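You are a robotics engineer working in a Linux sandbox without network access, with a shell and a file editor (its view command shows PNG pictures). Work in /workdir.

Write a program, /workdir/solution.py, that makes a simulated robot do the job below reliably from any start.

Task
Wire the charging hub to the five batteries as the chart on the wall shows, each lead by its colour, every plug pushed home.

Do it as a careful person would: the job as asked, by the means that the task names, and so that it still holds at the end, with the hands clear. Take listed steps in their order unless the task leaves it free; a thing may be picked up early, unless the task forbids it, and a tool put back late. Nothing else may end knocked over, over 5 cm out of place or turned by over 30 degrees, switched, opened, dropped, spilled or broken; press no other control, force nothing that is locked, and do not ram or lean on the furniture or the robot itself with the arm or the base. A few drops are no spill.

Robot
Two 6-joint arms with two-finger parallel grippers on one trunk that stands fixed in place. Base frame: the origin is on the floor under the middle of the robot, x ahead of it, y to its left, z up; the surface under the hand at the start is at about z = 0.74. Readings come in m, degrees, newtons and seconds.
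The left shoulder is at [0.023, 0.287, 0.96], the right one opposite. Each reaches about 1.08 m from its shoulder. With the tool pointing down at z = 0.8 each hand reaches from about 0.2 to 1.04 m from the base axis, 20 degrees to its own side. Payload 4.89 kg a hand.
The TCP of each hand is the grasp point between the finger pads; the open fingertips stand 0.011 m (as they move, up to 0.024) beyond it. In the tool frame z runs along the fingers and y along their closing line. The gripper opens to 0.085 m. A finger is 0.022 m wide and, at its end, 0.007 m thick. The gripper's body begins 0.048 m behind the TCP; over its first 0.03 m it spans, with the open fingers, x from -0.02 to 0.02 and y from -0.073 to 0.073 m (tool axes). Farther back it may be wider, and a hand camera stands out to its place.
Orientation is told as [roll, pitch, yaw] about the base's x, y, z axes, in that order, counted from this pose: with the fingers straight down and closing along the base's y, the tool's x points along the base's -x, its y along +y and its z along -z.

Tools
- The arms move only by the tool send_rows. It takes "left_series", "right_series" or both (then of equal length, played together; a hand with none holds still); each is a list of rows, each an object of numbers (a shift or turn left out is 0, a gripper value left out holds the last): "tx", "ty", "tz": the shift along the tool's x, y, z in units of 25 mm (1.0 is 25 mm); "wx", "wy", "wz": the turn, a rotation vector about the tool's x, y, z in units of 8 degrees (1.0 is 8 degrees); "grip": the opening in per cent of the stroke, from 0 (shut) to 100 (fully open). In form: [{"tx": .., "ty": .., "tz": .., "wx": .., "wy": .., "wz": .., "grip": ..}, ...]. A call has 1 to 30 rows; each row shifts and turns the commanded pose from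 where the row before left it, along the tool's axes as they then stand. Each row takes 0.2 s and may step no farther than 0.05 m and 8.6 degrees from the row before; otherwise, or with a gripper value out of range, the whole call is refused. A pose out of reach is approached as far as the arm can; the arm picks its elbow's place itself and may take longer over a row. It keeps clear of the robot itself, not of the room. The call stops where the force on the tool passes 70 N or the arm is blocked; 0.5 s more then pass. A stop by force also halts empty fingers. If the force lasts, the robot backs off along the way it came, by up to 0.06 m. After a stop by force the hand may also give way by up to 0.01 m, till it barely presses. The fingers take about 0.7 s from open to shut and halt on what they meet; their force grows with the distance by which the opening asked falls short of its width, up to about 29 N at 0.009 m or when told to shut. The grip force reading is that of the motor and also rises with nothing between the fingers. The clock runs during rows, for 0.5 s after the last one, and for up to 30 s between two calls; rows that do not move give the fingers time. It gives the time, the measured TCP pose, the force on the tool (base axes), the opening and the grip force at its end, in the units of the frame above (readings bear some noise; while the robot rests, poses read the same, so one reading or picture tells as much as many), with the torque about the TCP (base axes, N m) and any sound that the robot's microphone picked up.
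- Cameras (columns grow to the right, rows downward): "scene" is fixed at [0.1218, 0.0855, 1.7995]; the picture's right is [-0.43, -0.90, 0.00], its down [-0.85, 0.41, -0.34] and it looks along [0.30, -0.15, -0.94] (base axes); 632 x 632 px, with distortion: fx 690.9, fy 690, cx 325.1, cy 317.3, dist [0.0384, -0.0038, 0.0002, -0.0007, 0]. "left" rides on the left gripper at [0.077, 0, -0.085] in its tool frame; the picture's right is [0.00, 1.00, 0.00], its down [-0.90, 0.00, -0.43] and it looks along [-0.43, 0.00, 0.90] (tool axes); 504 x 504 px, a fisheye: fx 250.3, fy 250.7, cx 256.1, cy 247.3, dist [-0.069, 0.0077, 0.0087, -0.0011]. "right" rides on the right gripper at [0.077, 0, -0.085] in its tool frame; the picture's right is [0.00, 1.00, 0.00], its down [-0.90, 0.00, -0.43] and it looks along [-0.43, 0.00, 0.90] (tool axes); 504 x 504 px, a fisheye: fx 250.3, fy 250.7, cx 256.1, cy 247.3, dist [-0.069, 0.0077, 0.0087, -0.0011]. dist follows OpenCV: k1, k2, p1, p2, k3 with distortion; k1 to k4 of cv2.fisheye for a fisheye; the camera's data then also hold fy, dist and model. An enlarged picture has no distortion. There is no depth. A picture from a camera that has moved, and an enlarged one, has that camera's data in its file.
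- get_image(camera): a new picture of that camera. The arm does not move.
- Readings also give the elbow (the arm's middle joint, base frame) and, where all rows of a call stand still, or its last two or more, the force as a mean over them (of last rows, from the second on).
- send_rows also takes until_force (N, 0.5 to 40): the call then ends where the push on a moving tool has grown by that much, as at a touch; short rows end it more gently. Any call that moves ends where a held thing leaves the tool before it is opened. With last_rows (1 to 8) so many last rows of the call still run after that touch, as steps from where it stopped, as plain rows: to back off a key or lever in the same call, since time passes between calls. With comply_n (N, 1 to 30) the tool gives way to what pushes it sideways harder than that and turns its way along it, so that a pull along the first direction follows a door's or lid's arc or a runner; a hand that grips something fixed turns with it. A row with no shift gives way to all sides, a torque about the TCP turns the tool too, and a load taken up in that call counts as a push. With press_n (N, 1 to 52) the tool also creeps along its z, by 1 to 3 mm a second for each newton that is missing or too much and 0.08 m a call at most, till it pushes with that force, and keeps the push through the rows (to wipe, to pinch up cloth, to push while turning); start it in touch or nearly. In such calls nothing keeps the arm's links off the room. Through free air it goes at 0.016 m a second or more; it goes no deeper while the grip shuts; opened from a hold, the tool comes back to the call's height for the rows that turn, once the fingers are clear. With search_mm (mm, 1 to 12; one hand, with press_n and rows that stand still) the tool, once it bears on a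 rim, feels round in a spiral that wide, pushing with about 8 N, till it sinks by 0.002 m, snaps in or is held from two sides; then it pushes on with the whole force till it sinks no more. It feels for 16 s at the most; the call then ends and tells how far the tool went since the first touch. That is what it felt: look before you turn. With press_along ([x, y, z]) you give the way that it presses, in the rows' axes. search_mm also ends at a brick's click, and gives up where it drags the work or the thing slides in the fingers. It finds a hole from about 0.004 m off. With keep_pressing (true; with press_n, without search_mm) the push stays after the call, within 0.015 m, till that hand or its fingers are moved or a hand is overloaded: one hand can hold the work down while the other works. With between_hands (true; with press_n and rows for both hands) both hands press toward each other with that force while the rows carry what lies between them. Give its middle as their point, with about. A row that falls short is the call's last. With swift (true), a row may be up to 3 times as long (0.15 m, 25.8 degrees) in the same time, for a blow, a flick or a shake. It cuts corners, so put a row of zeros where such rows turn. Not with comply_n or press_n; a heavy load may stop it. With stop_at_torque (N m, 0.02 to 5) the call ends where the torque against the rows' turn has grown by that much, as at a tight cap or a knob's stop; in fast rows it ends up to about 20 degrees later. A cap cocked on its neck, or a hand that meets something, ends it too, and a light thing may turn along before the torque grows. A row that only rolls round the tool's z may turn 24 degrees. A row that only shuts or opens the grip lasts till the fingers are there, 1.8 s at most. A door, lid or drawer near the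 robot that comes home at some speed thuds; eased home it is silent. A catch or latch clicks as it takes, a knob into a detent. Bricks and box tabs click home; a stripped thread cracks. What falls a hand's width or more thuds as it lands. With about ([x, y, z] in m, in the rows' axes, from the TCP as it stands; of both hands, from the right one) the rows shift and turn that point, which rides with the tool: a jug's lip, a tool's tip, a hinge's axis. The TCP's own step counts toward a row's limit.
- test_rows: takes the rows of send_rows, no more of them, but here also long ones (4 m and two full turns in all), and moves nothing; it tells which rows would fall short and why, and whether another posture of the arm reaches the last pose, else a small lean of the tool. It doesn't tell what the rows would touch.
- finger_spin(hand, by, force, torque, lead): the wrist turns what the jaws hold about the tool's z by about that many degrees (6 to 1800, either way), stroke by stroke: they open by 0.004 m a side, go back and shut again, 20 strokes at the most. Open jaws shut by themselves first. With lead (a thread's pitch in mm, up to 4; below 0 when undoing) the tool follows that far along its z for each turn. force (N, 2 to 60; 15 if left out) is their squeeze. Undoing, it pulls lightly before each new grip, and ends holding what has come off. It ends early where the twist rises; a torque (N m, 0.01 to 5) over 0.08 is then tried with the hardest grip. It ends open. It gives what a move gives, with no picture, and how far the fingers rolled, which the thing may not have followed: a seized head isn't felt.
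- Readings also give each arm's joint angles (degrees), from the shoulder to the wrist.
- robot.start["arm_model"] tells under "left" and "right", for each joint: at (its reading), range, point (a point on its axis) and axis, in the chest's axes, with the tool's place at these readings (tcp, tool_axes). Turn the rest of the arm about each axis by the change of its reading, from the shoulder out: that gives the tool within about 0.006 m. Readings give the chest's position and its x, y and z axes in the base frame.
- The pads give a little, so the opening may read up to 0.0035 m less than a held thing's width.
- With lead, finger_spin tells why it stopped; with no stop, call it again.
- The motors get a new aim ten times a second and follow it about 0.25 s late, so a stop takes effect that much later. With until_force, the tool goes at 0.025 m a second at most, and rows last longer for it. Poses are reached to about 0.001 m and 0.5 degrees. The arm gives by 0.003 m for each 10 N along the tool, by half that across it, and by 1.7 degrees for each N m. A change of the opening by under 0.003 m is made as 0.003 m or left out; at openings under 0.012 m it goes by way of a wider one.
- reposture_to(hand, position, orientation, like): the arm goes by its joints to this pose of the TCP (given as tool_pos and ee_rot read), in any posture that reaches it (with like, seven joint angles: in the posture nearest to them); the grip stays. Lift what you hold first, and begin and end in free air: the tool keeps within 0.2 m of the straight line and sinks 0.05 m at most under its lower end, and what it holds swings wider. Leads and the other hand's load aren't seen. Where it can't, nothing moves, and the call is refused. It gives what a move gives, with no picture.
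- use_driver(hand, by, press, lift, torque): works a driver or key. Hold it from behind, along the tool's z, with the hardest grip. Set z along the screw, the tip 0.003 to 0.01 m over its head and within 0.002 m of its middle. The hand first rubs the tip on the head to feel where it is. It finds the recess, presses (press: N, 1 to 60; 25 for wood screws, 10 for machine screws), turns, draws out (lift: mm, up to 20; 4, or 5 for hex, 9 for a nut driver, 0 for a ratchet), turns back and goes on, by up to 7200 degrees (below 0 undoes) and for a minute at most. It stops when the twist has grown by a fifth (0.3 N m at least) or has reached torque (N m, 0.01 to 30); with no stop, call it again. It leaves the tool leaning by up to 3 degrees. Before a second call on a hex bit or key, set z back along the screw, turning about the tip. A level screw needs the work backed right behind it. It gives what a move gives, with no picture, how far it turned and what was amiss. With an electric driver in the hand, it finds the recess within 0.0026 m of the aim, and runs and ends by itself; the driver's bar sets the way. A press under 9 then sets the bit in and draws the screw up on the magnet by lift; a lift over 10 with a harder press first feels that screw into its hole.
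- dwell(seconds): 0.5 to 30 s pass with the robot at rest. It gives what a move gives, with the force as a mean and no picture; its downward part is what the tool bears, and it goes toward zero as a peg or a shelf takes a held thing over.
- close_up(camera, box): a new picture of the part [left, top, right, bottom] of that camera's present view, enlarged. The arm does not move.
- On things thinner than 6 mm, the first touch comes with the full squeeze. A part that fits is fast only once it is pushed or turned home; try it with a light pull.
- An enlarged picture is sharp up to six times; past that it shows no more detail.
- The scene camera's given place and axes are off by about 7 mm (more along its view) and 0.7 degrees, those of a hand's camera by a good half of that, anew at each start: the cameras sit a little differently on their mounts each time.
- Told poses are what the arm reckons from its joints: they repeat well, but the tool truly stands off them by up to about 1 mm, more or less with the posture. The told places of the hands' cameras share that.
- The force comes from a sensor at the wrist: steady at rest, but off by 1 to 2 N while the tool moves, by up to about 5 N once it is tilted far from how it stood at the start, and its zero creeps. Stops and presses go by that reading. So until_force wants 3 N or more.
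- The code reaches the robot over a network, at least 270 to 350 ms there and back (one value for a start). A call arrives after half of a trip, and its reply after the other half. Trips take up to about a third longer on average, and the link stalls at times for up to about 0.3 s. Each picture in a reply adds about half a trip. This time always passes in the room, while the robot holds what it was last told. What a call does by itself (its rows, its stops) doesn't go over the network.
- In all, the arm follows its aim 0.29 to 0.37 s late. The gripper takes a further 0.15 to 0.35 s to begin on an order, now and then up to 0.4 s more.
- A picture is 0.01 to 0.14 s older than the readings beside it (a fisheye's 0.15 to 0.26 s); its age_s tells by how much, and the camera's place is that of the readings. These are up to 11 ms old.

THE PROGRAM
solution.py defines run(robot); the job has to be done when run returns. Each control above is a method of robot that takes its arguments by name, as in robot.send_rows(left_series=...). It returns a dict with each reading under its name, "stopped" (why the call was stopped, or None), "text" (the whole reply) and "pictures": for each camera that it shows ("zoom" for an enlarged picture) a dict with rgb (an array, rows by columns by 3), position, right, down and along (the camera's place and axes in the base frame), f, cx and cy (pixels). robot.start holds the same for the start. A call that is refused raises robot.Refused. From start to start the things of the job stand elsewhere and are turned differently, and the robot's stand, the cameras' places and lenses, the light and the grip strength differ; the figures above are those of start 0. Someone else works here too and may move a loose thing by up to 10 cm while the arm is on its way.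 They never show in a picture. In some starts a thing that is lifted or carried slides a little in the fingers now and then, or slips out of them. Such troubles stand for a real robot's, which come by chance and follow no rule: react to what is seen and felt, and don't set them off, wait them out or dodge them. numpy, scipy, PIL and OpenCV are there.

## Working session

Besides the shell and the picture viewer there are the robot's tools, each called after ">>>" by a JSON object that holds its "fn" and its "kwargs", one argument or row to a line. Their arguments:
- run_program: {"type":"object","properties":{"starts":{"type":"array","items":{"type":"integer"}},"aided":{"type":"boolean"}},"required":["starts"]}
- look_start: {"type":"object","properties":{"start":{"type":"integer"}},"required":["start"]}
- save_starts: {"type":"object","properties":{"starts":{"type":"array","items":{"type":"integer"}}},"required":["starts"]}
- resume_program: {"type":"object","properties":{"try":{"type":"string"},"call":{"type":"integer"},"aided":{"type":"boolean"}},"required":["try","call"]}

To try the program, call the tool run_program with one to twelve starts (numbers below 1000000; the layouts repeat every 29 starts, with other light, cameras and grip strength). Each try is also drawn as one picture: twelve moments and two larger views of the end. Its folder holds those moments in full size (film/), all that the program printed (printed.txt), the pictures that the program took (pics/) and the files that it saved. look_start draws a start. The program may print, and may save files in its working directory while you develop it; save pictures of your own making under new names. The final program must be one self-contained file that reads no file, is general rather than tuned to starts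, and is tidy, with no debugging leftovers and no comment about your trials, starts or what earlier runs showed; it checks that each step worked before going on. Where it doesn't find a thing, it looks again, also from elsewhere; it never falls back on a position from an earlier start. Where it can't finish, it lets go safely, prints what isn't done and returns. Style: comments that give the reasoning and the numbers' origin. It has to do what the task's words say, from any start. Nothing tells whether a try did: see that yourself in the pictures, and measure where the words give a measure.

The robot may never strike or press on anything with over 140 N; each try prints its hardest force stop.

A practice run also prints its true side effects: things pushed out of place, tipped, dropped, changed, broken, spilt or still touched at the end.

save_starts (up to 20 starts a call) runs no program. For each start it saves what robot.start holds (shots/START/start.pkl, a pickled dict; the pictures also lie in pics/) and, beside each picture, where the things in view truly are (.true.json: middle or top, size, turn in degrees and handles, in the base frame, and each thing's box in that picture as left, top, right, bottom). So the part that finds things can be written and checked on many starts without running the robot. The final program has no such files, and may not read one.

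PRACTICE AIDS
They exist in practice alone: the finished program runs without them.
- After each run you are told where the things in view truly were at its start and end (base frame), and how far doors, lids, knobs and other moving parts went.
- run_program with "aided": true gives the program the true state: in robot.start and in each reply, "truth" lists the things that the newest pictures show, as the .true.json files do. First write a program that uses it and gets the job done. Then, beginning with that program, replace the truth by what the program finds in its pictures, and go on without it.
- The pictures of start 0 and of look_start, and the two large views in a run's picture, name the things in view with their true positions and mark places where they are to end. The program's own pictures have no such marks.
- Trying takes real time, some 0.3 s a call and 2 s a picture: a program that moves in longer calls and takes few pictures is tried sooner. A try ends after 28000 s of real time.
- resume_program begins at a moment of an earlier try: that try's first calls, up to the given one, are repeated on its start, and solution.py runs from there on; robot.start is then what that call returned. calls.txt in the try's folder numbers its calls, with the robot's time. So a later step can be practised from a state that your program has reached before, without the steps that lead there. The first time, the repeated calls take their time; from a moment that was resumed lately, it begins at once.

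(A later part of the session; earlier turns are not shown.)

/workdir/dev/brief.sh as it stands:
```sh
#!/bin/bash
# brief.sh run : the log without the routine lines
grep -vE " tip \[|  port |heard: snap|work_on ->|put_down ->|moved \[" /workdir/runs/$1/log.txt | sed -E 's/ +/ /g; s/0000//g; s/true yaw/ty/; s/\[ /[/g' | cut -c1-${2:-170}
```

```bash
cd /workdir; ls; ls runs | tail -30; wc -l dev/src/*.py; dev/brief.sh 030_start12 220
```

```text
__pycache__
dev
montage.py
pics
runs
shots
solution.py
start0
v
017_start27
018_start27
019_start23
020_start23
021_start23
022_start27
023_start1
023_start10
023_start11
023_start5
023_start7
023_start9
024_start11
025_start11
026_start11
027_start11
028_start7
029_start7
030_start12
030_start14
030_start16
030_start17
030_start18
030_start19
030_start21
030_start22
030_start24
030_start25
030_start26
030_start28
  361 dev/src/p1_base.py
  136 dev/src/p2_station.py
  323 dev/src/p3_plugs.py
  757 dev/src/p4_job.py
 1577 total
 23 23.3 find_ports -> None ([0.4925 0.271 0.7758 0.4931 0.119 0.7758], [0.4899 -0.0032 0.7745 0.49 -0.2272 0.7745]) ([-0.001 0.0005 -0.0001 -0.0046 -0.0032 -0.0016], [0.0021 0.0009 -0.0005 0.0018 0.0072 -0.0083])
 29 32.8 find_chart -> None bA b2 gB g4 oD o5 rC r1 yE y3 
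 32 36.6 survey v021 real 149 rW(-88,434,93) rS(-54,-111,-87) oW(-205,329,93) oS(-166,-216,-84) yW(-48,313,93) yS(-26,-235,-87) gW(-134,235,96) gS(-89,-306,-93) bW(-84,220,93) bS(-148,-321,-99) 
 32 36.6 work_on <green wide [357.8 235.2 745.2] a[96. 0. 0.]>
 35 44.0 loose v022_examine <green wide [357.5 237.2 743.6] a[95.5 0. -1.3]> 0.9000 err [0.5 -0.3 -0.4] ty 95. tilt 90 (0.7400, 0.7490)
 38 50.1 touch_down -> 0.0010 left <[358.1 231.2 763.2] [95.5 0. 0. ]>
 39 51.8 light -> 0.0168 asked 0.0170 force 0.9000
 40 53.4 close -> 0.0168 23.6000 z 1.2000
 41 55.0 plug_in left <green wide [6.3 0. -20.8] a[-0. -0. -1.3]>
 43 60.0 carry -> True <[450.2 156.8 796.3] [0.2 0. 1.3]>
 51 75.8 plug_in -> True
 54 78.2 survey v025 real 270 rW(-88,434,96) rS(-54,-111,-84) oW(-205,329,93) oS(-166,-216,-84) yW(-48,312,93) yS(-26,-235,-87) gS(-90,-307,-84) bW(-84,220,93) bS(-148,-321,-99) 
 54 78.2 work_on <green small [401.5 -307.1 745.2] a[-84. 0. -0.]>
 57 85.1 loose v026_examine <green small [402.7 -307.3 743.6] a[-85.8 0. -0.5]> 0.8800 err [-1.5 0.6 -0.4] ty -86. tilt 90 (0.7400, 0.7490)
 60 91.3 touch_down -> 0.0003 right <[402.2 -301.4 763.2] [-85.8 0. 0. ]>
 61 92.9 light -> 0.0132 asked 0.0130 force 0.
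 62 94.6 close -> 0.0128 24. z 0.4000
 63 96.2 plug_in right <green small [5.8 -0. -20.1] a[0. 0. -0.6]>
 65 101.1 carry -> True <[450.9 -59.2 794.4] [0. -0. 0.6]>
 73 116.1 plug_in -> True
 76 118.3 survey v029 real 382 rW(-88,434,93) rS(-54,-111,-84) oW(-205,329,93) oS(-167,-217,-84) yW(-48,312,93) yS(-26,-235,-87) bW(-80,216,72) bS(-149,-315,-87) 
 76 118.3 work_on <blue wide [411.1 216.1 745.2] a[72. 0. 0.]>
 79 123.7 loose v030_examine <blue wide [412. 219.1 743.7] a[70.6 0.6 -3.8]> 0.8000 err [0.9 1.6 -3.2] ty 70. tilt 89 (0.7400, 0.7540)
 82 130.1 touch_down -> 0.0044 left <[410.1 213.4 763.2] [70.6 0. 0. ]>
 84 133.1 light -> 0.0184 asked 0.0171 force 18.5000
 89 140.3 survey v032 real 437 rW(-88,434,93) rS(-54,-111,-87) oW(-205,329,93) oS(-167,-217,-81) yW(-48,312,93) yS(-26,-235,-87) bW(-81,217,72) bS(-148,-315,-87) 
 89 140.3 work_on <blue wide [410.6 216.6 745.2] a[72. 0. 0.]>
 92 146.0 loose v033_examine <blue wide [411.6 219.2 743.7] a[68.6 1.1 -1.4]> 0.8800 err [1.4 0.7 -3.3] ty 68. tilt 87 (0.7400, 0.7540)
 95 152.4 touch_down -> 0.0042 left <[409.4 213.6 763.2] [68.6 0. 0. ]>
 97 155.1 light -> 0.0180 asked 0.0171 force 0.6000
 98 156.7 close -> 0.0180 23.9000 z 4.3000
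 99 158.4 plug_in left <blue wide [6. 0. -23.8] a[-0. 0.4 -1.5]>
 101 162.5 carry -> True <[450. 233. 799.3] [0.2 -0.4 1.5]>
 109 178.9 plug_in -> True
 112 180.8 survey v036 real 537 rW(-88,434,93) rS(-54,-112,-87) oW(-205,332,93) oS(-170,-208,-66) yW(-49,312,93) yS(-26,-235,-87) bS(-152,-242,-84) 
 112 180.8 work_on <blue small [339.7 -242.1 745.2] a[-84. 0. -0.]>
 115 187.1 loose v037_examine <blue small [340.8 -241.9 743.6] a[-83.9 -0.1 0.6]> 0.8700 err [-1.4 0.1 -0.5] ty -84. tilt 90 (0.7400, 0.7490)
 118 192.8 touch_down -> 0.0059 right <[340.2 -235.9 763.2] [-83.9 0. 0. ]>
 123 199.3 survey v039 real 569 rW(-88,433,93) rS(-54,-112,-84) oW(-205,332,93) oS(-170,-208,-66) yW(-48,312,93) yS(-26,-235,-87) bS(-151,-242,-84) 
 123 199.3 work_on <blue small [340.1 -241.6 745.2] a[-84. 0. -0.]>
 126 205.2 loose v040_examine <blue small [341.4 -242.1 743.6] a[-84.3 -0.3 1.2]> 0.8700 err [-1.8 -0.2 -0.5] ty -84. tilt 90 (0.7400, 0.7490)
 129 211.0 touch_down -> 0.0057 right <[340.8 -236.2 763.2] [-84.3 0. 0. ]>
 134 217.6 survey v042 real 607 rW(-88,434,93) rS(-54,-112,-87) oW(-205,332,93) oS(-170,-208,-66) yW(-48,312,93) yS(-26,-235,-87) bS(-150,-241,-84) 
 134 217.6 work_on <blue small [341.2 -240.7 745.2] a[-84. 0. -0.]>
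 134 217.6 move_aside <blue small [341.2 -240.7 745.2] a[-84. 0. -0.]>
 137 223.8 loose v043_examine <blue small [342.1 -241. 743.6] a[-84.1 -0.1 0.6]> 0.8700 err [-2.1 0. -0.4] ty -84. tilt 90 (0.7400, 0.7490)
 140 229.8 touch_down -> 0.0002 right <[342.1 -241. 765.2] [-84.1 0. 0. ]>
 141 231.2 light -> 0.0132 asked 0.0130 force 0.2000
 142 232.8 close -> 0.0128 23.5000 z 1.1000
 143 234.4 put_down right <blue small [0.3 0. -20.7] a[-0. -0. 0.8]> <blue small [342.1 -241. 743.6] a[-84.1 -0.1 0.6]>
 146 242.8 carry -> True <[376.4 -215.1 782.4] [-99.7 0. -0.8]>
 149 249.5 move_aside -> True
 152 253.7 survey v045 real 715 rW(-88,434,93) rS(-54,-112,-87) oW(-206,334,96) oS(-172,-206,-66) yW(-48,312,93) yS(-26,-235,-87) bS(-116,-216,-99) 
 152 253.7 work_on <blue small [375.1 -215.6 745.2] a[-99. 0. -0.]>
 155 260.1 loose v046_examine <blue small [376.2 -215.8 743.6] a[-99.4 -0. -0. ]> 0.8700 err [-1.5 0.2 -1.4] ty -99. tilt 90 (0.7400, 0.7490)
 158 266.4 touch_down -> 0.0004 right <[377.2 -209.9 763.2] [-99.4 0. 0. ]>
 159 268.0 light -> 0.0132 asked 0.0130 force 0.1000
 160 269.6 close -> 0.0128 23.2000 z 0.6000
 161 271.4 plug_in right <blue small [5.6 -0. -20.2] a[0. -0. -0.]>
 164 277.9 carry -> True <[451.3 -3.2 794.7] [0. 0. 0.]>
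 172 293.0 plug_in -> True
 175 295.4 survey v049 real 802 rW(-88,434,90) rS(-54,-112,-84) oW(-206,334,96) oS(-172,-206,-66) yW(-48,312,93) yS(-26,-235,-87) 
 175 295.4 work_on <yellow wide [443.2 312.3 745.2] a[93. 0. 0.]>
 178 301.6 loose v050_examine <yellow wide [443.7 314.3 743.6] a[92.9 -0.2 0.2]> 0.8900 err [0.8 0.8 -0.4] ty 93. tilt 90 (0.7400, 0.7490)
 181 307.9 touch_down -> 0.0007 left <[442. 308.2 764.8] [92.9 -5.5 0. ]>
 182 309.5 light -> 0.0176 asked 0.0174 force 0.2000
 183 311.2 close -> 0.0176 22.1000 z 2.5000
 184 312.8 plug_in left <yellow wide [6.2 0. -22.2] a[-0. 2.8 0.4]>
 186 317.8 carry -> True <[450.8 195.9 798. ] [0.3 -2.8 -0.4]>
 194 333.2 plug_in -> True
 197 335.2 survey v053 real 873 rW(-88,434,93) rS(-54,-112,-84) oW(-206,334,96) oS(-172,-206,-69) yS(-36,-180,-87) 
 197 335.2 work_on <yellow small [455.5 -180.1 745.2] a[-87. 0. -0.]>
 199 335.2 survey v055 real 878 rW(-88,434,93) rS(-54,-112,-84) oW(-205,334,96) oS(-172,-206,-69) yS(-36,-180,-87) 
 199 335.2 work_on <yellow small [455.5 -180.1 745.2] a[-87. 0. -0.]>
 199 335.2 move_aside <yellow small [455.5 -180.1 745.2] a[-87. 0. -0.]>
 199 335.2 move_aside -> False
 199 335.2 drag_out <yellow small [455.5 -180.1 745.2] a[-87. 0. -0.]>
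 202 341.5 loose v056_examine <yellow small [456.5 -180.4 745.2] a[-86.5 -89.3 0. ]> 0 err [-1.6 0.6 -0.8] ty 100. tilt 90 (0.7400, 0.7530)
 202 341.5 drag_out -> False
 202 341.5 tow <yellow small [455.5 -180.1 745.2] a[-87. 0. -0.]>
 210 356.6 touch_down -> 0.0011 left <[457.4 54.4 763.2] [-95. 0. 0.]>
 211 358.3 close -> 0.0032 23.4000 z 1.1000
 215 372.8 tow -> True
 218 375.7 survey v059 real 1003 rW(-89,429,81) rS(-59,-108,-66) oW(-205,334,96) oS(-172,-206,-69) yS(-64,-56,-36) 
 218 375.7 work_on <orange small [319.4 -206.5 745.2] a[-69. 0. -0.]>
 221 381.5 loose v060_examine <orange small [320.8 -206.8 743.6] a[-68.7 -0.1 -0.5]> 0.8800 err [-2. 0.1 -0.4] ty -69. tilt 90 (0.7400, 0.7490)
 224 388.0 touch_down -> 0.0006 right <[318.6 -201.2 763.2] [-68.7 0. 0. ]>
 225 389.6 light -> 0.0132 asked 0.0130 force 0.4000
 226 391.4 close -> 0.0128 23. z 0.7000
 227 393.1 plug_in right <orange small [6.9 0. -20.3] a[-0. -0.1 -0.2]>
 229 397.2 carry -> True <[450. -171.2 794.7] [0. 0.1 0.2]>
 237 412.4 plug_in -> True
 240 414.3 survey v063 real 1118 rW(-89,429,84) rS(-59,-108,-69) oW(-210,268,84) yS(-61,-59,-27) 
 240 414.3 work_on <orange wide [281.3 267.9 745.2] a[84. 0. 0.]>
 243 420.6 loose v064_examine <orange wide [281.6 270.9 743.6] a[84.1 0.3 -0.5]> 0.8900 err [0.5 0.4 -0.4] ty 84. tilt 90 (0.7400, 0.7490)
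 246 426.9 touch_down -> 0.0007 left <[283. 264.7 764.8] [84.1 5.5 0. ]>
 247 428.5 light -> 0.0176 asked 0.0174 force 0.7000
 248 430.1 close -> 0.0176 23. z 2.4000
 249 431.9 plug_in left <orange wide [5.3 0. -22.2] a[-0. -2.6 -0.7]>
 251 436.4 carry -> True <[451.5 117.8 797.8] [0.3 2.6 0.7]>
 259 451.5 plug_in -> True
 262 453.9 survey v067 real 1243 rW(-89,429,84) rS(-59,-108,-69) yS(-60,-59,-24) 
 262 453.9 work_on <red wide [402.1 429.4 745.2] a[84. 0. 0.]>
 265 460.0 loose v068_examine <red wide [402.9 431.5 743.6] a[83.9 -0.1 0.9]> 0.9000 err [0.8 1. -0.4] ty 84. tilt 90 (0.7400, 0.7490)
 268 466.3 touch_down -> 0.0012 left <[402.2 425.5 763.2] [83.9 0. 0. ]>
 269 468.0 light -> 0.0172 asked 0.0170 force 0.3000
 270 469.6 close -> 0.0168 24. z 1.4000
 271 471.2 plug_in left <red wide [5.5 0. -21. ] a[-0. -0. 0.8]>
 273 475.9 carry -> True <[451.3 270.8 796.8] [0.2 0. -0.8]>
 281 491.6 plug_in -> True
 284 493.5 survey v071 real 1352 rS(-61,-105,-72) yS(-56,-61,-18) 
 284 493.5 work_on <red small [430.4 -105.1 745.2] a[-72. 0. -0.]>
 287 499.0 loose v072_examine <red small [433.9 -104.7 743.6] a[-70.4 0.5 -0.4]> 0.8800 err [-0.8 0.2 -0.4] ty -71. tilt 90 (0.7400, 0.7490)
 290 505.2 touch_down -> -0. right <[429.4 -99.9 765. ] [-70.4 7.2 0. ]>
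 291 506.9 light -> 0.0136 asked 0.0135 force 0.3000
 292 509.1 close -> 0.0136 22.6000 z 1.8000
 293 510.8 plug_in right <red small [6.1 0. -21.6] a[-0.1 -3.3 -0.4]>
 296 520.1 carry -> True <[450.6 -116.5 795.9] [0.1 3.3 0.4]>
 304 535.1 plug_in -> True
 307 537.1 survey v075 real 1512 yS(-27,-65,3) 
 307 537.1 work_on <yellow small [463.9 -65.1 745.2] a[3. 0. 0.]>
 309 537.1 survey v077 real 1518 yS(-28,-65,3) 
 309 537.1 work_on <yellow small [463.8 -65.1 745.2] a[3. 0. 0.]>
 309 537.1 move_aside <yellow small [463.8 -65.1 745.2] a[3. 0. 0.]>
 309 537.1 move_aside -> False
 309 537.1 drag_out <yellow small [463.8 -65.1 745.2] a[3. 0. 0.]>
 309 537.1 drag_out -> False
 309 537.1 tow <yellow small [463.8 -65.1 745.2] a[3. 0. 0.]>
 316 551.0 touch_down -> 0.0035 right <[322.5 -16.4 763.2] [-61. 0. 0.]>
 318 553.8 tow -> True
 321 556.8 survey v080 real 1553 yS(-28,-66,3) 
 321 556.8 work_on <yellow small [463.6 -65.6 745.2] a[3. 0. 0.]>
 323 556.8 survey v082 real 1558 yS(-28,-66,3) 
 323 556.8 work_on <yellow small [463.6 -65.6 745.2] a[3. 0. 0.]>
 323 556.8 move_aside <yellow small [463.6 -65.6 745.2] a[3. 0. 0.]>
 323 556.8 move_aside -> False
 323 556.8 drag_out <yellow small [463.6 -65.6 745.2] a[3. 0. 0.]>
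 323 556.8 drag_out -> False
 323 556.8 tow <yellow small [463.6 -65.6 745.2] a[3. 0. 0.]>
 323 556.8 tow -> False
 325 556.8 survey v084 real 1563 yS(-28,-66,3) 
 325 556.8 work_on <yellow small [463.6 -65.6 745.2] a[3. 0. 0.]>
 325 556.8 tow <yellow small [463.6 -65.6 745.2] a[3. 0. 0.]>
 325 556.8 tow -> False
 325 556.8 drag_out <yellow small [463.6 -65.6 745.2] a[3. 0. 0.]>
 325 556.8 drag_out -> False
 325 556.8 move_aside <yellow small [463.6 -65.6 745.2] a[3. 0. 0.]>
 325 556.8 move_aside -> False
 327 556.8 survey v086 real 1568 yS(-28,-66,3) 
 327 556.8 work_on <yellow small [463.6 -65.7 745.2] a[3. 0. 0.]>
 327 556.8 move_aside <yellow small [463.6 -65.7 745.2] a[3. 0. 0.]>
 327 556.8 move_aside -> False
 327 556.8 drag_out <yellow small [463.6 -65.7 745.2] a[3. 0. 0.]>
 327 556.8 drag_out -> False
 327 556.8 tow <yellow small [463.6 -65.7 745.2] a[3. 0. 0.]>
 327 556.8 tow -> False
 329 556.8 survey v088 real 1574 yS(-28,-66,3) 
 329 556.8 work_on <yellow small [463.7 -65.6 745.2] a[3. 0. 0.]>
 329 556.8 move_aside <yellow small [463.7 -65.6 745.2] a[3. 0. 0.]>
 329 556.8 move_aside -> False
 329 556.8 drag_out <yellow small [463.7 -65.6 745.2] a[3. 0. 0.]>
 329 556.8 drag_out -> False
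 329 556.8 tow <yellow small [463.7 -65.6 745.2] a[3. 0. 0.]>
 329 556.8 tow -> False
 331 556.8 survey v090 real 1579 yS(-28,-66,3) 
 331 556.8 work_on <yellow small [463.5 -65.7 745.2] a[3. 0. 0.]>
 331 556.8 move_aside <yellow small [463.5 -65.7 745.2] a[3. 0. 0.]>
 331 556.8 move_aside -> False
 331 556.8 drag_out <yellow small [463.5 -65.7 745.2] a[3. 0. 0.]>
 331 556.8 drag_out -> False
 331 556.8 tow <yellow small [463.5 -65.7 745.2] a[3. 0. 0.]>
 331 556.8 tow -> False
 333 556.8 survey v092 real 1584 yS(-28,-66,3) 
 333 556.8 work_on <yellow small [463.7 -65.6 745.2] a[3. 0. 0.]>
 333 556.8 tow <yellow small [463.7 -65.6 745.2] a[3. 0. 0.]>
 333 556.8 tow -> False
 333 556.8 drag_out <yellow small [463.7 -65.6 745.2] a[3. 0. 0.]>
 333 556.8 drag_out -> False
 333 556.8 move_aside <yellow small [463.7 -65.6 745.2] a[3. 0. 0.]>
 333 556.8 move_aside -> False
 335 556.8 survey v094 real 1589 yS(-28,-66,3) 
 335 556.8 work_on <yellow small [463.6 -65.7 745.2] a[3. 0. 0.]>
 335 556.8 move_aside <yellow small [463.6 -65.7 745.2] a[3. 0. 0.]>
 335 556.8 move_aside -> False
 335 556.8 drag_out <yellow small [463.6 -65.7 745.2] a[3. 0. 0.]>
 335 556.8 drag_out -> False
 335 556.8 tow <yellow small [463.6 -65.7 745.2] a[3. 0. 0.]>
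 335 556.8 tow -> False
 337 556.8 survey v096 real 1594 yS(-28,-66,3) 
 337 556.8 work_on <yellow small [463.7 -65.6 745.2] a[3. 0. 0.]>
 337 556.8 move_aside <yellow small [463.7 -65.6 745.2] a[3. 0. 0.]>
 337 556.8 move_aside -> False
 337 556.8 drag_out <yellow small [463.7 -65.6 745.2] a[3. 0. 0.]>
 337 556.8 drag_out -> False
 337 556.8 tow <yellow small [463.7 -65.6 745.2] a[3. 0. 0.]>
 337 556.8 tow -> False
 339 556.8 survey v098 real 1599 yS(-28,-66,3) 
 339 556.8 work_on <yellow small [463.6 -65.6 745.2] a[3. 0. 0.]>
 339 556.8 move_aside <yellow small [463.6 -65.6 745.2] a[3. 0. 0.]>
 339 556.8 move_aside -> False
 339 556.8 drag_out <yellow small [463.6 -65.6 745.2] a[3. 0. 0.]>
 339 556.8 drag_out -> False
 339 556.8 tow <yellow small [463.6 -65.6 745.2] a[3. 0. 0.]>
 339 556.8 tow -> False
 341 556.8 survey v100 real 1603 yS(-28,-66,3) 
 341 556.8 work_on <yellow small [463.7 -65.7 745.2] a[3. 0. 0.]>
 341 556.8 tow <yellow small [463.7 -65.7 745.2] a[3. 0. 0.]>
 341 556.8 tow -> False
 341 556.8 drag_out <yellow small [463.7 -65.7 745.2] a[3. 0. 0.]>
 341 556.8 drag_out -> False
 341 556.8 move_aside <yellow small [463.7 -65.7 745.2] a[3. 0. 0.]>
 341 556.8 move_aside -> False
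 343 556.8 survey v102 real 1608 yS(-28,-66,3) 
 343 556.8 work_on <yellow small [463.6 -65.7 745.2] a[3. 0. 0.]>
 343 556.8 move_aside <yellow small [463.6 -65.7 745.2] a[3. 0. 0.]>
 343 556.8 move_aside -> False
 343 556.8 drag_out <yellow small [463.6 -65.7 745.2] a[3. 0. 0.]>
 343 556.8 drag_out -> False
 343 556.8 tow <yellow small [463.6 -65.7 745.2] a[3. 0. 0.]>
 350 588.5 touch_down -> 0.0045 left <[319. 17.2 763.2] [-89. 0. 0.]>
 352 591.3 tow -> True
 355 595.2 survey v105 real 1635 MISSING
 358 598.9 survey v107 real 1641 MISSING
 358 598.9 hidden_plugs
 358 598.9 hidden_plugs -> ()
 358 598.9 inspect
 370 604.2 inspect -> False
Stopped early: some plugs could not be found, gripped or pushed home.
Not done: the yellow lead's small plug is not home in its port.
```

```bash
cd /workdir; cat dev/src/p4_job.py | head -520
```

```text
# --- The job -----------------------------------------------------------------
# A way to take hold of something: with which arm, where, and how far open.
Hold = namedtuple("Hold", "arm pose opening")


def standing_on(level, point, angles, opening):
    """The pose whose z runs through the point, with a fingertip on the level."""
    pose = Pose(point, angles)
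    corners = pose.point([(i * PAD_HALF_WIDTH, j * (opening / 2 + PAD_THICKNESS), FINGERTIP)
                          for i in (-1, 1) for j in (-1, 1)])
    return pose.shifted((level - corners[:, 2].min()) / pose.axes[2, 2] * pose.axes[:, 2])


def holding(held, front, heading, roll=0.0):
    """The pose that lays a held plug (given at ORIGIN) level, its front at a place."""
    turn = turned(heading, roll) @ held.axes.T
    return Pose(front - turn @ held.front, angles_of(turn))


def gripped(plug, arm):
    """The plug, given at ORIGIN, once the fingers have shut on it.

    The pads centre it and turn it square to them.  But its edges stick on them,
    so they roll it only part of the way, and not at all if they stay too far apart.
    """
    yaw, tilt, _ = arm.pose.angles
    stuck = plug.on_its_side or arm.opening > plug.kind.width + 0.0015
    axes = turned(yaw, 0, plug.pitch) @ turned(0, plug.roll if stuck else (plug.roll + tilt) / 2)
    held = replace(plug, front=plug.middle + BODY_LENGTH / 2 * axes[:, 0], axes=axes)
    held = held.carried(arm.pose, ORIGIN)
    return replace(held, front=held.front * (1, 0, 1))


def other_end(key):
    return key[0], SMALL if key[1] is WIDE else WIDE


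class Job:
    def __init__(self, robot):
        self.robot = robot
        self.arms = {kind: Arm(robot, kind.hand) for kind in KINDS}
        self.bench = BENCH_GUESS
        self.ports = {}             # kind: its five ports
        self.middle = None          # half way between the two middle ports
        self.chart = {}             # (colour, kind): port number
        self.plugged = set()        # the (colour, kind) that sit in their ports
        self.short = {}             # those of them that were seen not to be home, as Plug
        self.tries = Counter()      # steps spent on each plug
        self.moves = Counter()      # those of them that were to free it
        self.misses = Counter()     # failures to grip it since it was last moved
        self.top = None             # the latest TopView of the bench

    # Getting to know the place

    def find_ports(self):
        """Find both rows of ports and calibrate each hand's camera on its row."""
        # Sights are (distance, yaw, slant, tilt).  Turns about all three axes tell a
        # shifted camera from shifted ports, two distances tell it from a turned one.
        first_sights = [(0.22, 0, 47, 0), (0.22, 0, 38, 0), (0.22, 0, 30, 0)]
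        sights = [(0.20, 35, 45, 0), (0.17, 0, 30, 0), (0.20, -35, 45, 0), (0.20, 0, 38, -22),
                  (0.27, 0, 42, 0), (0.20, 0, 38, 22), (0.18, 0, 42, 0), (0.19, -35, 33, 0),
                  (0.19, 35, 33, 0), (0.26, 0, 30, 0), (0.19, 0, 30, 22), (0.19, 0, 30, -22)]
        for x, y in ((None, None), (0.50, 0.15), (0.60, 0.25), (0.45, 0.30)):
            if x:
                move_together({arm: [arm.command.at_height(1.0), Pose((x, arm.side * y, 1.05))]
                               for arm in self.arms.values()}, STROKE)
            rough = {kind: spot_station(arm.look(), kind)
                     for kind, arm in self.arms.items() if kind not in self.ports}
            middles = {kind: find_port_row(views[0], kind, rough[kind])
                       for kind, views in self.view_rows(rough, first_sights, 1).items()}
            for kind, views in self.view_rows(middles, sights, 6).items():
                result = adjust_ports(views, kind, middles[kind])
                if result:
                    self.ports[kind], self.arms[kind].mount_error = result
            if len(self.ports) == len(KINDS):
                self.middle = np.mean([ports[2] for ports in self.ports.values()], axis=0)
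                self.bench = self.middle[2] - PORT_HEIGHT
                return
        raise GiveUp("the ports of hub and batteries were not found")

    def view_rows(self, middles, sights, count):
        """Pictures of each row from the first few sights that its arm has room for.

        A single one is a first search and shows all, several are enlarged.
        """
        poses, views = {}, {}
        for kind, middle in middles.items():
            candidates = [] if middle is None else [looking_at(middle, *sight) for sight in sights]
            poses[kind] = [pose for pose in candidates if self.arms[kind].has_room(pose)][:count]
        for number in range(max(map(len, poses.values()), default=0)):
            arms = {kind: self.arms[kind] for kind in poses if number < len(poses[kind])}
            move_together({arm: [poses[kind][number]] for kind, arm in arms.items()}, STROKE)
            for kind, arm in arms.items():
                view = arm.look() if count == 1 else arm.zoom(middles[kind], 2 * kind.pitch + 0.01)
                views.setdefault(kind, []).append(view)
        return views

    def learn_colours(self):
        """Take the bench's colour as each camera sees it."""
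        self.withdraw()
        for kind, arm in self.arms.items():
            patch = self.ports[kind][2] - 0.12 * X - PORT_HEIGHT * Z
            tint = chroma(arm.look().rectify(patch, -Y, -X, (0.4, 0.2), 0.004))
            arm.bench_chroma = np.median(tint.real) + 1j * np.median(tint.imag)

    def find_chart(self):
        """Read the chart, which hangs on the wall behind the ports."""
        arm = self.arm_at(self.middle)
        for aside, up, distance in ((0, 0.2, 0.38), (0, 0.25, 0.46),
                                    (-0.1, 0.2, 0.38), (0.1, 0.2, 0.38)):
            centre = self.middle + (WALL_DISTANCE, aside, up)
            pose = looking_at(centre, distance, 0, 45)
            self.make_room(arm, pose)
            arm.move(pose, opening=STROKE)
            self.chart = read_chart(arm.zoom(centre, 0.24), centre)
            if self.chart:
                return
        raise GiveUp("the chart could not be read")

    def arm_at(self, point):
        return self.arms[WIDE if point[1] > 0 else SMALL]

    def seated(self, key):
        """A plug as it sits when it is home."""
        row = self.ports[key[1]]
        return Plug(*key, row[self.chart[key]], turned(heading_of(row[0] - row[-1]) - 90))

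    def anchor(self, key):
        """Where a plug's cord is fixed, if the lead's other end is plugged in."""
        return self.seated(other_end(key)).tail if other_end(key) in self.plugged else None

    # Looking at the leads

    def survey(self, **lookout):
        """The plugs that lie loose on the bench; also notes which sit in their ports."""
        self.withdraw(**lookout)
        level = self.bench + 0.006      # between the tops of cords and of plugs
        self.top = TopView([arm.look() for arm in self.arms.values()],
                           (self.middle[0] - 0.11, self.middle[1], level), (1.26, 0.4), 0.0015)
        in_port = {}
        for key in self.chart:
            body = [self.top.shows_at(self.seated(key).ahead(-back)) for back in (0.008, 0.016, 0.024)]
            shows = np.median(self.top.sample(self.top.strength[key[0]], body)) > 0.5
            if shows != (key in self.plugged):
                self.check_port(key)    # a tug on its cord may have pulled it out
            if key in self.plugged:
                in_port[key] = body[1]
        loose = []
        for colour in COLOURS:
            wanted = [kind for kind in KINDS if (colour, kind) not in self.plugged]
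            plugs = [plug for plug in (self.top.plugs(colour) if wanted else [])
                     if all(np.linalg.norm(plug.middle - place) > 0.02
                            for key, place in in_port.items() if key[0] == colour)][:len(wanted)]
            if len(plugs) == len(wanted):
                plugs.sort(key=lambda plug: (plug.kind is SMALL, -plug.front[1]))
                plugs = [replace(plug, kind=kind) for plug, kind in zip(plugs, wanted)]
            loose += plugs
        return [plug for plug in loose if self.tries[plug.key] < MAX_TRIES]

    def hidden_plugs(self):
        """Stand-ins for plugs that don't show, placed where their cords are lost."""
        plugs = []
        for key in self.chart.keys() - self.plugged:
            if other_end(key) in self.plugged and self.tries[key] < MAX_TRIES:
                for place in self.top.trace_cord(self.seated(other_end(key)))[-1:]:
                    axes = turned(place.heading + 180)
                    front = place.point + (BODY_LENGTH + SLEEVE_LENGTH) * axes[:, 0]
                    plugs.append(Plug(*key, front, axes))
        return plugs

    def loose_plugs(self):
        """The plugs still to be worked on; if none shows, look from higher up as well."""
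        if len(self.plugged) == len(self.chart):
            return []
        return self.survey() or self.survey(back=0.02, out=0.02, height=0.32) or self.hidden_plugs()

    def examine(self, arm, plug):
        """The plug as an enlarged picture shows it, with that picture from above."""
        view = arm.zoom(plug.middle, 0.045)
        top = TopView([view], np.append(plug.middle[:2], self.bench + 0.006), (0.12, 0.12), 0.001)
        rough = min(top.plugs(plug.colour), default=None,
                    key=lambda seen: np.linalg.norm(seen.front - plug.front))
        kinds = [kind for kind in KINDS if (plug.colour, kind) not in self.plugged]
        return rough and fit_loose_plug(view, rough, kinds, self.bench), top

    def check_port(self, key):
        """The plug as it sits in its port, or None.

        The guess is a plug that has stopped before its snap, 3 mm short; from
        there its reflection in the hub's face doesn't mislead the fit.
        """
        guess = self.seated(key).moved(-0.0035 * X)
        view = self.arms[key[1]].zoom(guess.middle, 0.035)
        plug, share = Outline(view, guess).fit(guess, IN_PORT)
        if share < 0.35:
            self.plugged.discard(key)
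            return None
        self.plugged.add(key)
        return plug

    def inspect(self):
        """Look closely at all ports; true if every plug is there and home."""
        self.withdraw()
        move_together({arm: [looking_at(self.ports[kind][2], 0.2, 0, 28)]
                       for kind, arm in self.arms.items()}, STROKE)
        self.short = {plug.key: plug for plug in map(self.check_port, self.chart)
                      if plug and (self.seated(plug.key).front - plug.front)[0] > 0.0012}
        return len(self.plugged) == len(self.chart) and not self.short

    # Planning

    def clearance(self, pose, opening):
        """How far the hand stays from wall, hub, batteries and plugs in their ports."""
        # Boxes are: x from, x to, middle y, half length, height.
        boxes = [(self.middle[0] + WALL_DISTANCE, np.inf, 0.0, np.inf, np.inf)]
        for kind, ports in self.ports.items():
            length, depth, height = kind.box
            x, y, _ = ports[2]
            boxes.append((x, x + depth, y, length / 2, height))
            if kind is SMALL:       # the batteries stand in a low tray
                boxes.append((x - 0.005, x + depth, y, length / 2 + 0.012, 0.012))
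        for key in self.plugged:
            x, y, _ = self.seated(key).front
            boxes.append((x - 0.045, x, y, 0.009, PORT_HEIGHT + BODY_THICKNESS / 2))
        x, y, z = (pose.point(gripper_points(opening)) - self.bench * Z).T
        return min(np.max([near - x, x - far, abs(y - middle) - half, z - top], axis=0).min()
                   for near, far, middle, half, top in boxes)

    def holds_at(self, arm, point, yaws, slants, opening, height=0.0):
        """The holds round a point, at these yaws and (tilt, lean), that have room."""
        for tilt, lean in slants:
            for yaw in yaws:
                # A leaning pad grips with its low corner, so that must come to the point.
                place = point + 0.0002 * lean * turned(yaw)[:, 0]
                pose = standing_on(self.bench + height, place, (yaw, tilt, lean), opening)
                if arm.has_room(pose) and self.clearance(pose, opening) > 0.0025:
                    yield Hold(arm, pose, opening)

    def grips(self, plug, top=None):
        """The holds that are fit for plugging in, the best first.

        Tilting the hand clears hub and batteries, tilting or leaning it keeps
        the wrist off the shoulder.  But a tilt lifts one finger: past max_tilt,
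        or with the other one standing on a cord, it squeezes the plug out.  Only
        the full tilt lifts that finger over a cord on its own side.
        """
        blocked, cord_at_left, cord_at_right = top.crowding(plug) if top else (False,) * 3
        if blocked or plug.on_its_side:
            return []
        slants, tilt = [(0, 0)], plug.kind.max_tilt
        if cord_at_left != cord_at_right:
            slants += [(tilt if cord_at_left else -tilt, 0)]
        elif not cord_at_left:
            slants += [(share * tilt, 0) for share in (0.55, -0.55, 1, -1)]
            slants += [(tilt, lean) for lean in (14, 27) for tilt in (0, 8, -8)]
        yaws, sign = [plug.heading], np.sign(plug.heading)
        if abs(plug.heading) > 120:
            # The last joint ends near half a turn: go round the other way, or stay
            # 10 degrees short, which the play between the fingers allows.
            yaws += [plug.heading - sign * less for less in (360, 10, 350)]
        arms = dict.fromkeys([self.arms[plug.kind], self.arm_at(plug.middle)])
        return [hold for arm in arms for hold in self.holds_at(
            arm, plug.ahead(-GRIP_PLACE), yaws, slants, plug.kind.width + 2 * GRIP_PLAY)]

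    def pinches(self, plug, top=None):
        """Rough holds that will do to move a plug, those clear of other leads first.

        Askew and leaning far, the hand finds room nearly everywhere.  The
        fingertips stay 2 mm up, since they grow by that much as they shut.
        """
        top, holds = top or self.top, []
        foreign = top.foreign(plug.colour)
        obstacles = foreign + 10 * top.thick(foreign)       # fingers can't stand on a plug
        slants = [(0, lean) for lean in (0, 20, -20, 30, -30, -40, -50)]
        for skew in (0, 25, -25):       # more skew would catch it by two corners
            yaw = (plug.heading + skew + 180) % 360 - 180
            opening = plug.kind.width + 2 * GRIP_PLAY + 0.0005 * abs(skew)
            clutter = top.cut_out(obstacles, top.shows_at(plug.middle), yaw,
                                  (2 * PAD_HALF_WIDTH, opening + 2 * PAD_THICKNESS)).mean()
            if clutter < 0.15 and abs(yaw) < 160:       # one cord covers about 0.1
                holds += [(round(25 * clutter), hold) for hold in self.holds_at(
                    self.arm_at(plug.middle), plug.middle, [yaw], slants, opening, 0.002)]
        return [hold for _, hold in sorted(holds, key=lambda item: item[0])]

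    def presses(self, plug, top=None):
        """Holds with the fingertips on top of a plug that lies near the ports.

        Turned this way the hand is narrow enough to come within 20.5 mm of them.
        """
        distance = self.distance_to_face(plug)
        if distance > NEAR_FACE or plug.on_its_side:
            return []
        points = [plug.middle + along * plug.axes[:, 0] + min(0.004, distance - 0.0205) * X
                  for along in (0.0, -0.008, 0.008)]
        return [hold for point in points for hold in self.holds_at(
            self.arm_at(point), point, [0], [(0, 0)], 0.006, BODY_THICKNESS)]

    def distance_to_face(self, plug):
        """From the plug to the nearer of hub and batteries, if it lies before one."""
        return min([ports[2][0] - plug.middle[0] for kind, ports in self.ports.items()
                    if abs(plug.middle[1] - ports[2][1]) < kind.box[0] / 2 + 0.035], default=1.0)

    def urgency(self, plug, loose):
        """How good it is to take this plug next; the weights only rank the reasons.

        Worst is to plug in above a loose plug, which the cord would then bury.
        Next come a plug that has first to be freed, one whose cord would lift
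        another loose lead, and one whose cord would loop up and so twist the
        lead's other plug on its side.  Of the rest, those near the ports go
        first, and a lead is finished before its free end is dragged any further.
        """
        def buries(upper, lower):
            ahead, aside, _ = self.seated(upper.key).front - lower.ahead(-GRIP_PLACE)
            return (upper is not lower and abs(aside) < 0.04) * np.interp(ahead, (0.08, 0.2), (1, 0))

        score = (2 * sum(buries(other, plug) for other in loose) - 0.7 * self.tries[plug.key]
                 + 1.5 * (other_end(plug.key) in self.plugged) + 8 * (plug.middle - self.middle)[0])
        grips = self.grips(plug, self.top)
        if not grips:
            return score - (2 if self.distance_to_face(plug) < NEAR_FACE else 5)
        lifts = [length for colour, length in self.top.covers(plug).items()
                 if any(other.colour == colour for other in loose)]
        slacks = [CORD_LENGTH - np.linalg.norm(other.tail - self.seated(plug.key).tail)
                  for other in loose if other.key == other_end(plug.key)]
        return (score - 8 * sum(buries(plug, other) for other in loose)
                - np.interp(min(lifts, default=1.0), (0.05, 0.15), (3, 0))
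                - np.interp(max(slacks, default=0.0), (0.05, 0.25), (0, 2.5))
                - 3 * (grips[0].arm is not self.arms[plug.kind])
                - 0.04 * abs(grips[0].pose.angles[1:]).sum() - any(self.top.crowding(plug)))

    def free_places(self, plug):
        """Places on the bench where the plug would be easy to grip, the best first.

        A cord that is fixed at its other end twists as it loops, and so rolls
        the plug over; drawn nearly straight, it turns the plug back.
        """
        x, y = np.meshgrid(self.middle[0] - np.arange(0.085, 0.21, 0.015),  # the edge is at 0.26
                           self.middle[1] + np.arange(-0.42, 0.42, 0.015))
        level = np.full(x.size, self.bench + BODY_THICKNESS / 2)
        places = np.column_stack([x.ravel(), y.ravel(), level])
        foreign, pixel = self.top.foreign(plug.colour), self.top.resolution
        clutter = cv2.GaussianBlur(foreign, (0, 0), 0.014 / pixel)
        to_plugs = pixel * cv2.distanceTransform(
            (self.top.thick(foreign) == 0).astype(np.uint8), cv2.DIST_L2, 5)
        clutter += 8 * (0.04 - to_plugs).clip(0)        # leave room for the fingers
        arm, anchor = self.arms[plug.kind], self.anchor(plug.key)
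        upright, tilted = (np.array([arm.has_room(Pose(place + ahead * X)) for place in places])
                           for ahead in (-0.015, 0.02))
        costs = (4 * self.top.sample(clutter, places) + 0.1 * ~upright
                 + np.linalg.norm(places - plug.middle, axis=1))
        costs[~(upright | tilted)] = np.inf
        if anchor is not None:
            span = np.linalg.norm(places - anchor, axis=1) / CORD_LENGTH
            costs += (3.0 if abs(plug.roll) > 12 else 0.7) * (0.86 - span).clip(0)
            costs[span > 0.92] = np.inf
        return places[np.argsort(costs)][:np.isfinite(costs).sum()]

    # Moving

    def raised(self, pose):
        return pose.at_height(max(pose.position[2], self.bench + TRAVEL_HEIGHT))

    def hover(self, pose):
        """Above a pose, where the fingers don't hide what lies at it from the camera."""
        yaw, _, lean = pose.angles
        return self.raised(pose.shifted(0.0018 * max(-lean, 0) * turned(yaw)[:, 0]))

    def withdraw(self, back=0.07, out=0.12, height=0.23):
        """Lift both hands clear, to where each sees its half of the bench."""
        paths = {}
        for kind, arm in self.arms.items():
            x, y, _ = self.ports[kind][2]
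            lookout = Pose((x - back, y + arm.side * out, self.bench + height))
            if arm.command.gap(lookout) > 0.01:
                paths[arm] = [self.raised(arm.command), lookout]
        if paths:
            move_together(paths)

    def make_room(self, arm, pose):
        """Send the other hand outward if this one is to come within 0.32 m of it."""
        other = next(other for other in self.arms.values() if other is not arm)
        lack = 0.34 - other.side * (other.command.position[1] - pose.position[1])
        if lack > 0.02:
            other.shift(lack * other.side * Y)

    def go_over(self, arm, pose, opening):
        """Take an empty hand to travel height over a pose, if it can go down there."""
        self.make_room(arm, pose)
        path = self.raised(arm.command), self.hover(pose)
        return arm.can_reach(*path, self.raised(pose), pose) and arm.move(*path, opening=opening)

    def approach(self, plug, find_holds):
        """Bring a hand over a plug: (hold, plug and bench as seen from there), or None.

        The hand goes down only on a plug that it has just seen from above, for
        the survey is coarse and someone may have moved the plug since.
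        """
        key, arm, top = plug.key, None, None
        for _ in range(4):
            for hold in find_holds(plug, top)[:10]:
                if hold.arm is arm and arm.command.gap(self.hover(hold.pose)) < 0.03:
                    if arm.can_reach(self.raised(hold.pose), hold.pose):
                        if abs(arm.opening - hold.opening) > 0.002:
                            arm.open(hold.opening)
                        return hold, plug, top
                    continue
                if arm not in (None, hold.arm):
                    self.withdraw()
                if self.go_over(*hold):
                    arm = hold.arm
                    break
            else:
                self.misses[key] += 1   # there is no such hold: a second try would be no use
                return None
            plug, top = self.examine(arm, plug)
            if plug is None:
                return None
        return None

    def touch_down(self, arm, pose, beyond=0.004):
        """Go down to a pose by feel; gives how far above it the fingers met something."""
        down = pose.axes[:, 2]
        if not arm.move(self.raised(pose), pose.shifted(-0.03 * down), pose.shifted(-0.016 * down)):
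            return np.inf
        arm.move(pose.shifted(beyond * down), step=0.0018, until_force=TOUCH)
        return arm.pose.position[2] - pose.position[2]

    @staticmethod
    def seize(arm, plug):
        """Shut the fingers on a plug, unless something else has got between them.

        They first go only to the plug's width, where a cord beside it is felt.
        The full squeeze would crush that cord and shoot the plug out.
        """
        width = plug.width_between(arm.pose.angles[1])
        arm.open(width)
        if arm.opening < width + 0.001:
            arm.close()

    def let_go(self, arm, opening):
        """Open no wider than that, so as not to touch a neighbour, and leave upward."""
        arm.open(opening)
        clear = arm.command.shifted(-0.02 * arm.command.axes[:, 2])
        arm.move(clear, self.raised(clear))

    def lift(self, arm, plug):
        """Lift the plug that the fingers have shut on; gives it as held at ORIGIN."""
        held = gripped(plug, arm)
        clear = arm.command.shifted(-0.02 * arm.command.axes[:, 2])
        # Backing off slackens the cord and draws the blade from under other leads.
        back = clear.shifted(-0.015 * turned(plug.heading)[:, 0])
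        if self.clearance(back, arm.opening) > 0.002 and arm.has_room(back):
            clear = back
        arm.move(clear, self.raised(clear))
        return held

    def carry(self, arm, held, goal):
        """Take a held plug over the top to a pose; true if the hand got there."""
        self.make_room(arm, goal)
        start, over = self.raised(arm.command), self.raised(goal)
        if not arm.can_reach(start, over, goal):
            return False
        anchor = self.anchor(held.key)
        if anchor is None or np.linalg.norm(goal.position - anchor) < 0.7 * CORD_LENGTH:
            return arm.move(start, over, goal, goal)
        # Little slack is left: go the last 0.1 m by feel, in case the cord is caught.
        near = next(pose for pose in arm.steps([start, over])
                    if np.linalg.norm(pose.position - over.position) < 0.1)
        near = Pose(near.position, over.angles)
        return arm.move(start, near) and arm.move(over, goal, goal, until_force=12)

    # Handling loose plugs

    def pick_up(self, plug):
        """Grip and lift a plug: (arm, the plug as held at ORIGIN), or None."""
        found = self.approach(plug, self.grips)
        if not found:
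            return None
        (arm, pose, opening), plug, top = found
        height, upright = self.touch_down(arm, pose), not pose.angles[1:].any()
        if height < 0.002 and not (upright and any(top.crowding(plug))):
            self.seize(arm, plug)
        if height < 0.0055 and upright and not arm.shut:
            # Upright fingers can pass over a cord and take the plug by its upper half.
            arm.move(pose.shifted(max(height, 2 * CORD_RADIUS + 0.0005) * Z), opening=opening)
            self.seize(arm, plug)
        if arm.holds(plug.kind.width):
            return arm, self.lift(arm, plug)
        self.let_go(arm, opening)
        return None

    def layings(self, arm, held, plug):
        """Poses that lay a held plug on a free place, pointing away from its other end."""
        anchor = self.anchor(plug.key)
        for place in self.free_places(plug):
            heading = plug.heading if anchor is None else heading_of(place - anchor)
            heading = np.clip(heading, -120, 120)       # well within the last joint's range
            front = place + BODY_LENGTH / 2 * turned(heading)[:, 0]
            poses = [holding(held, front, heading, held.roll + tilt) for tilt in (0, 12, -12)]
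            yield from islice((pose for pose in poses if arm.has_room(pose)
                               and self.clearance(pose, 0.03) > 0.004), 1)

    def put_down(self, arm, held, plug):
        """Lay a held plug on a free place, or else back where it lay."""
        back = holding(held, plug.front, plug.heading, held.roll)
        for pose in (*islice(self.layings(arm, held, plug), 8), back):
            if not arm.holds(2 * CORD_RADIUS) or self.carry(arm, held, pose.shifted(0.018 * Z)):
                break
        if arm.holds(2 * CORD_RADIUS):
            arm.move(arm.command.at_height(self.bench + FINGERTIP - 0.004),
                     step=0.0018, until_force=TOUCH)
        opening = max(arm.opening, held.kind.width) + 2 * GRIP_PLAY
        if held.on_its_side and arm.holds(BODY_THICKNESS):
            self.tip_over(arm, opening, side=(-1) ** self.moves[plug.key])
        self.let_go(arm, opening)

    def tip_over(self, arm, opening, side):
        """Lay a plug flat that stands on its side between the fingers.

        A fingertip sweeps across, just higher than a flat plug.  The cord's twist
```

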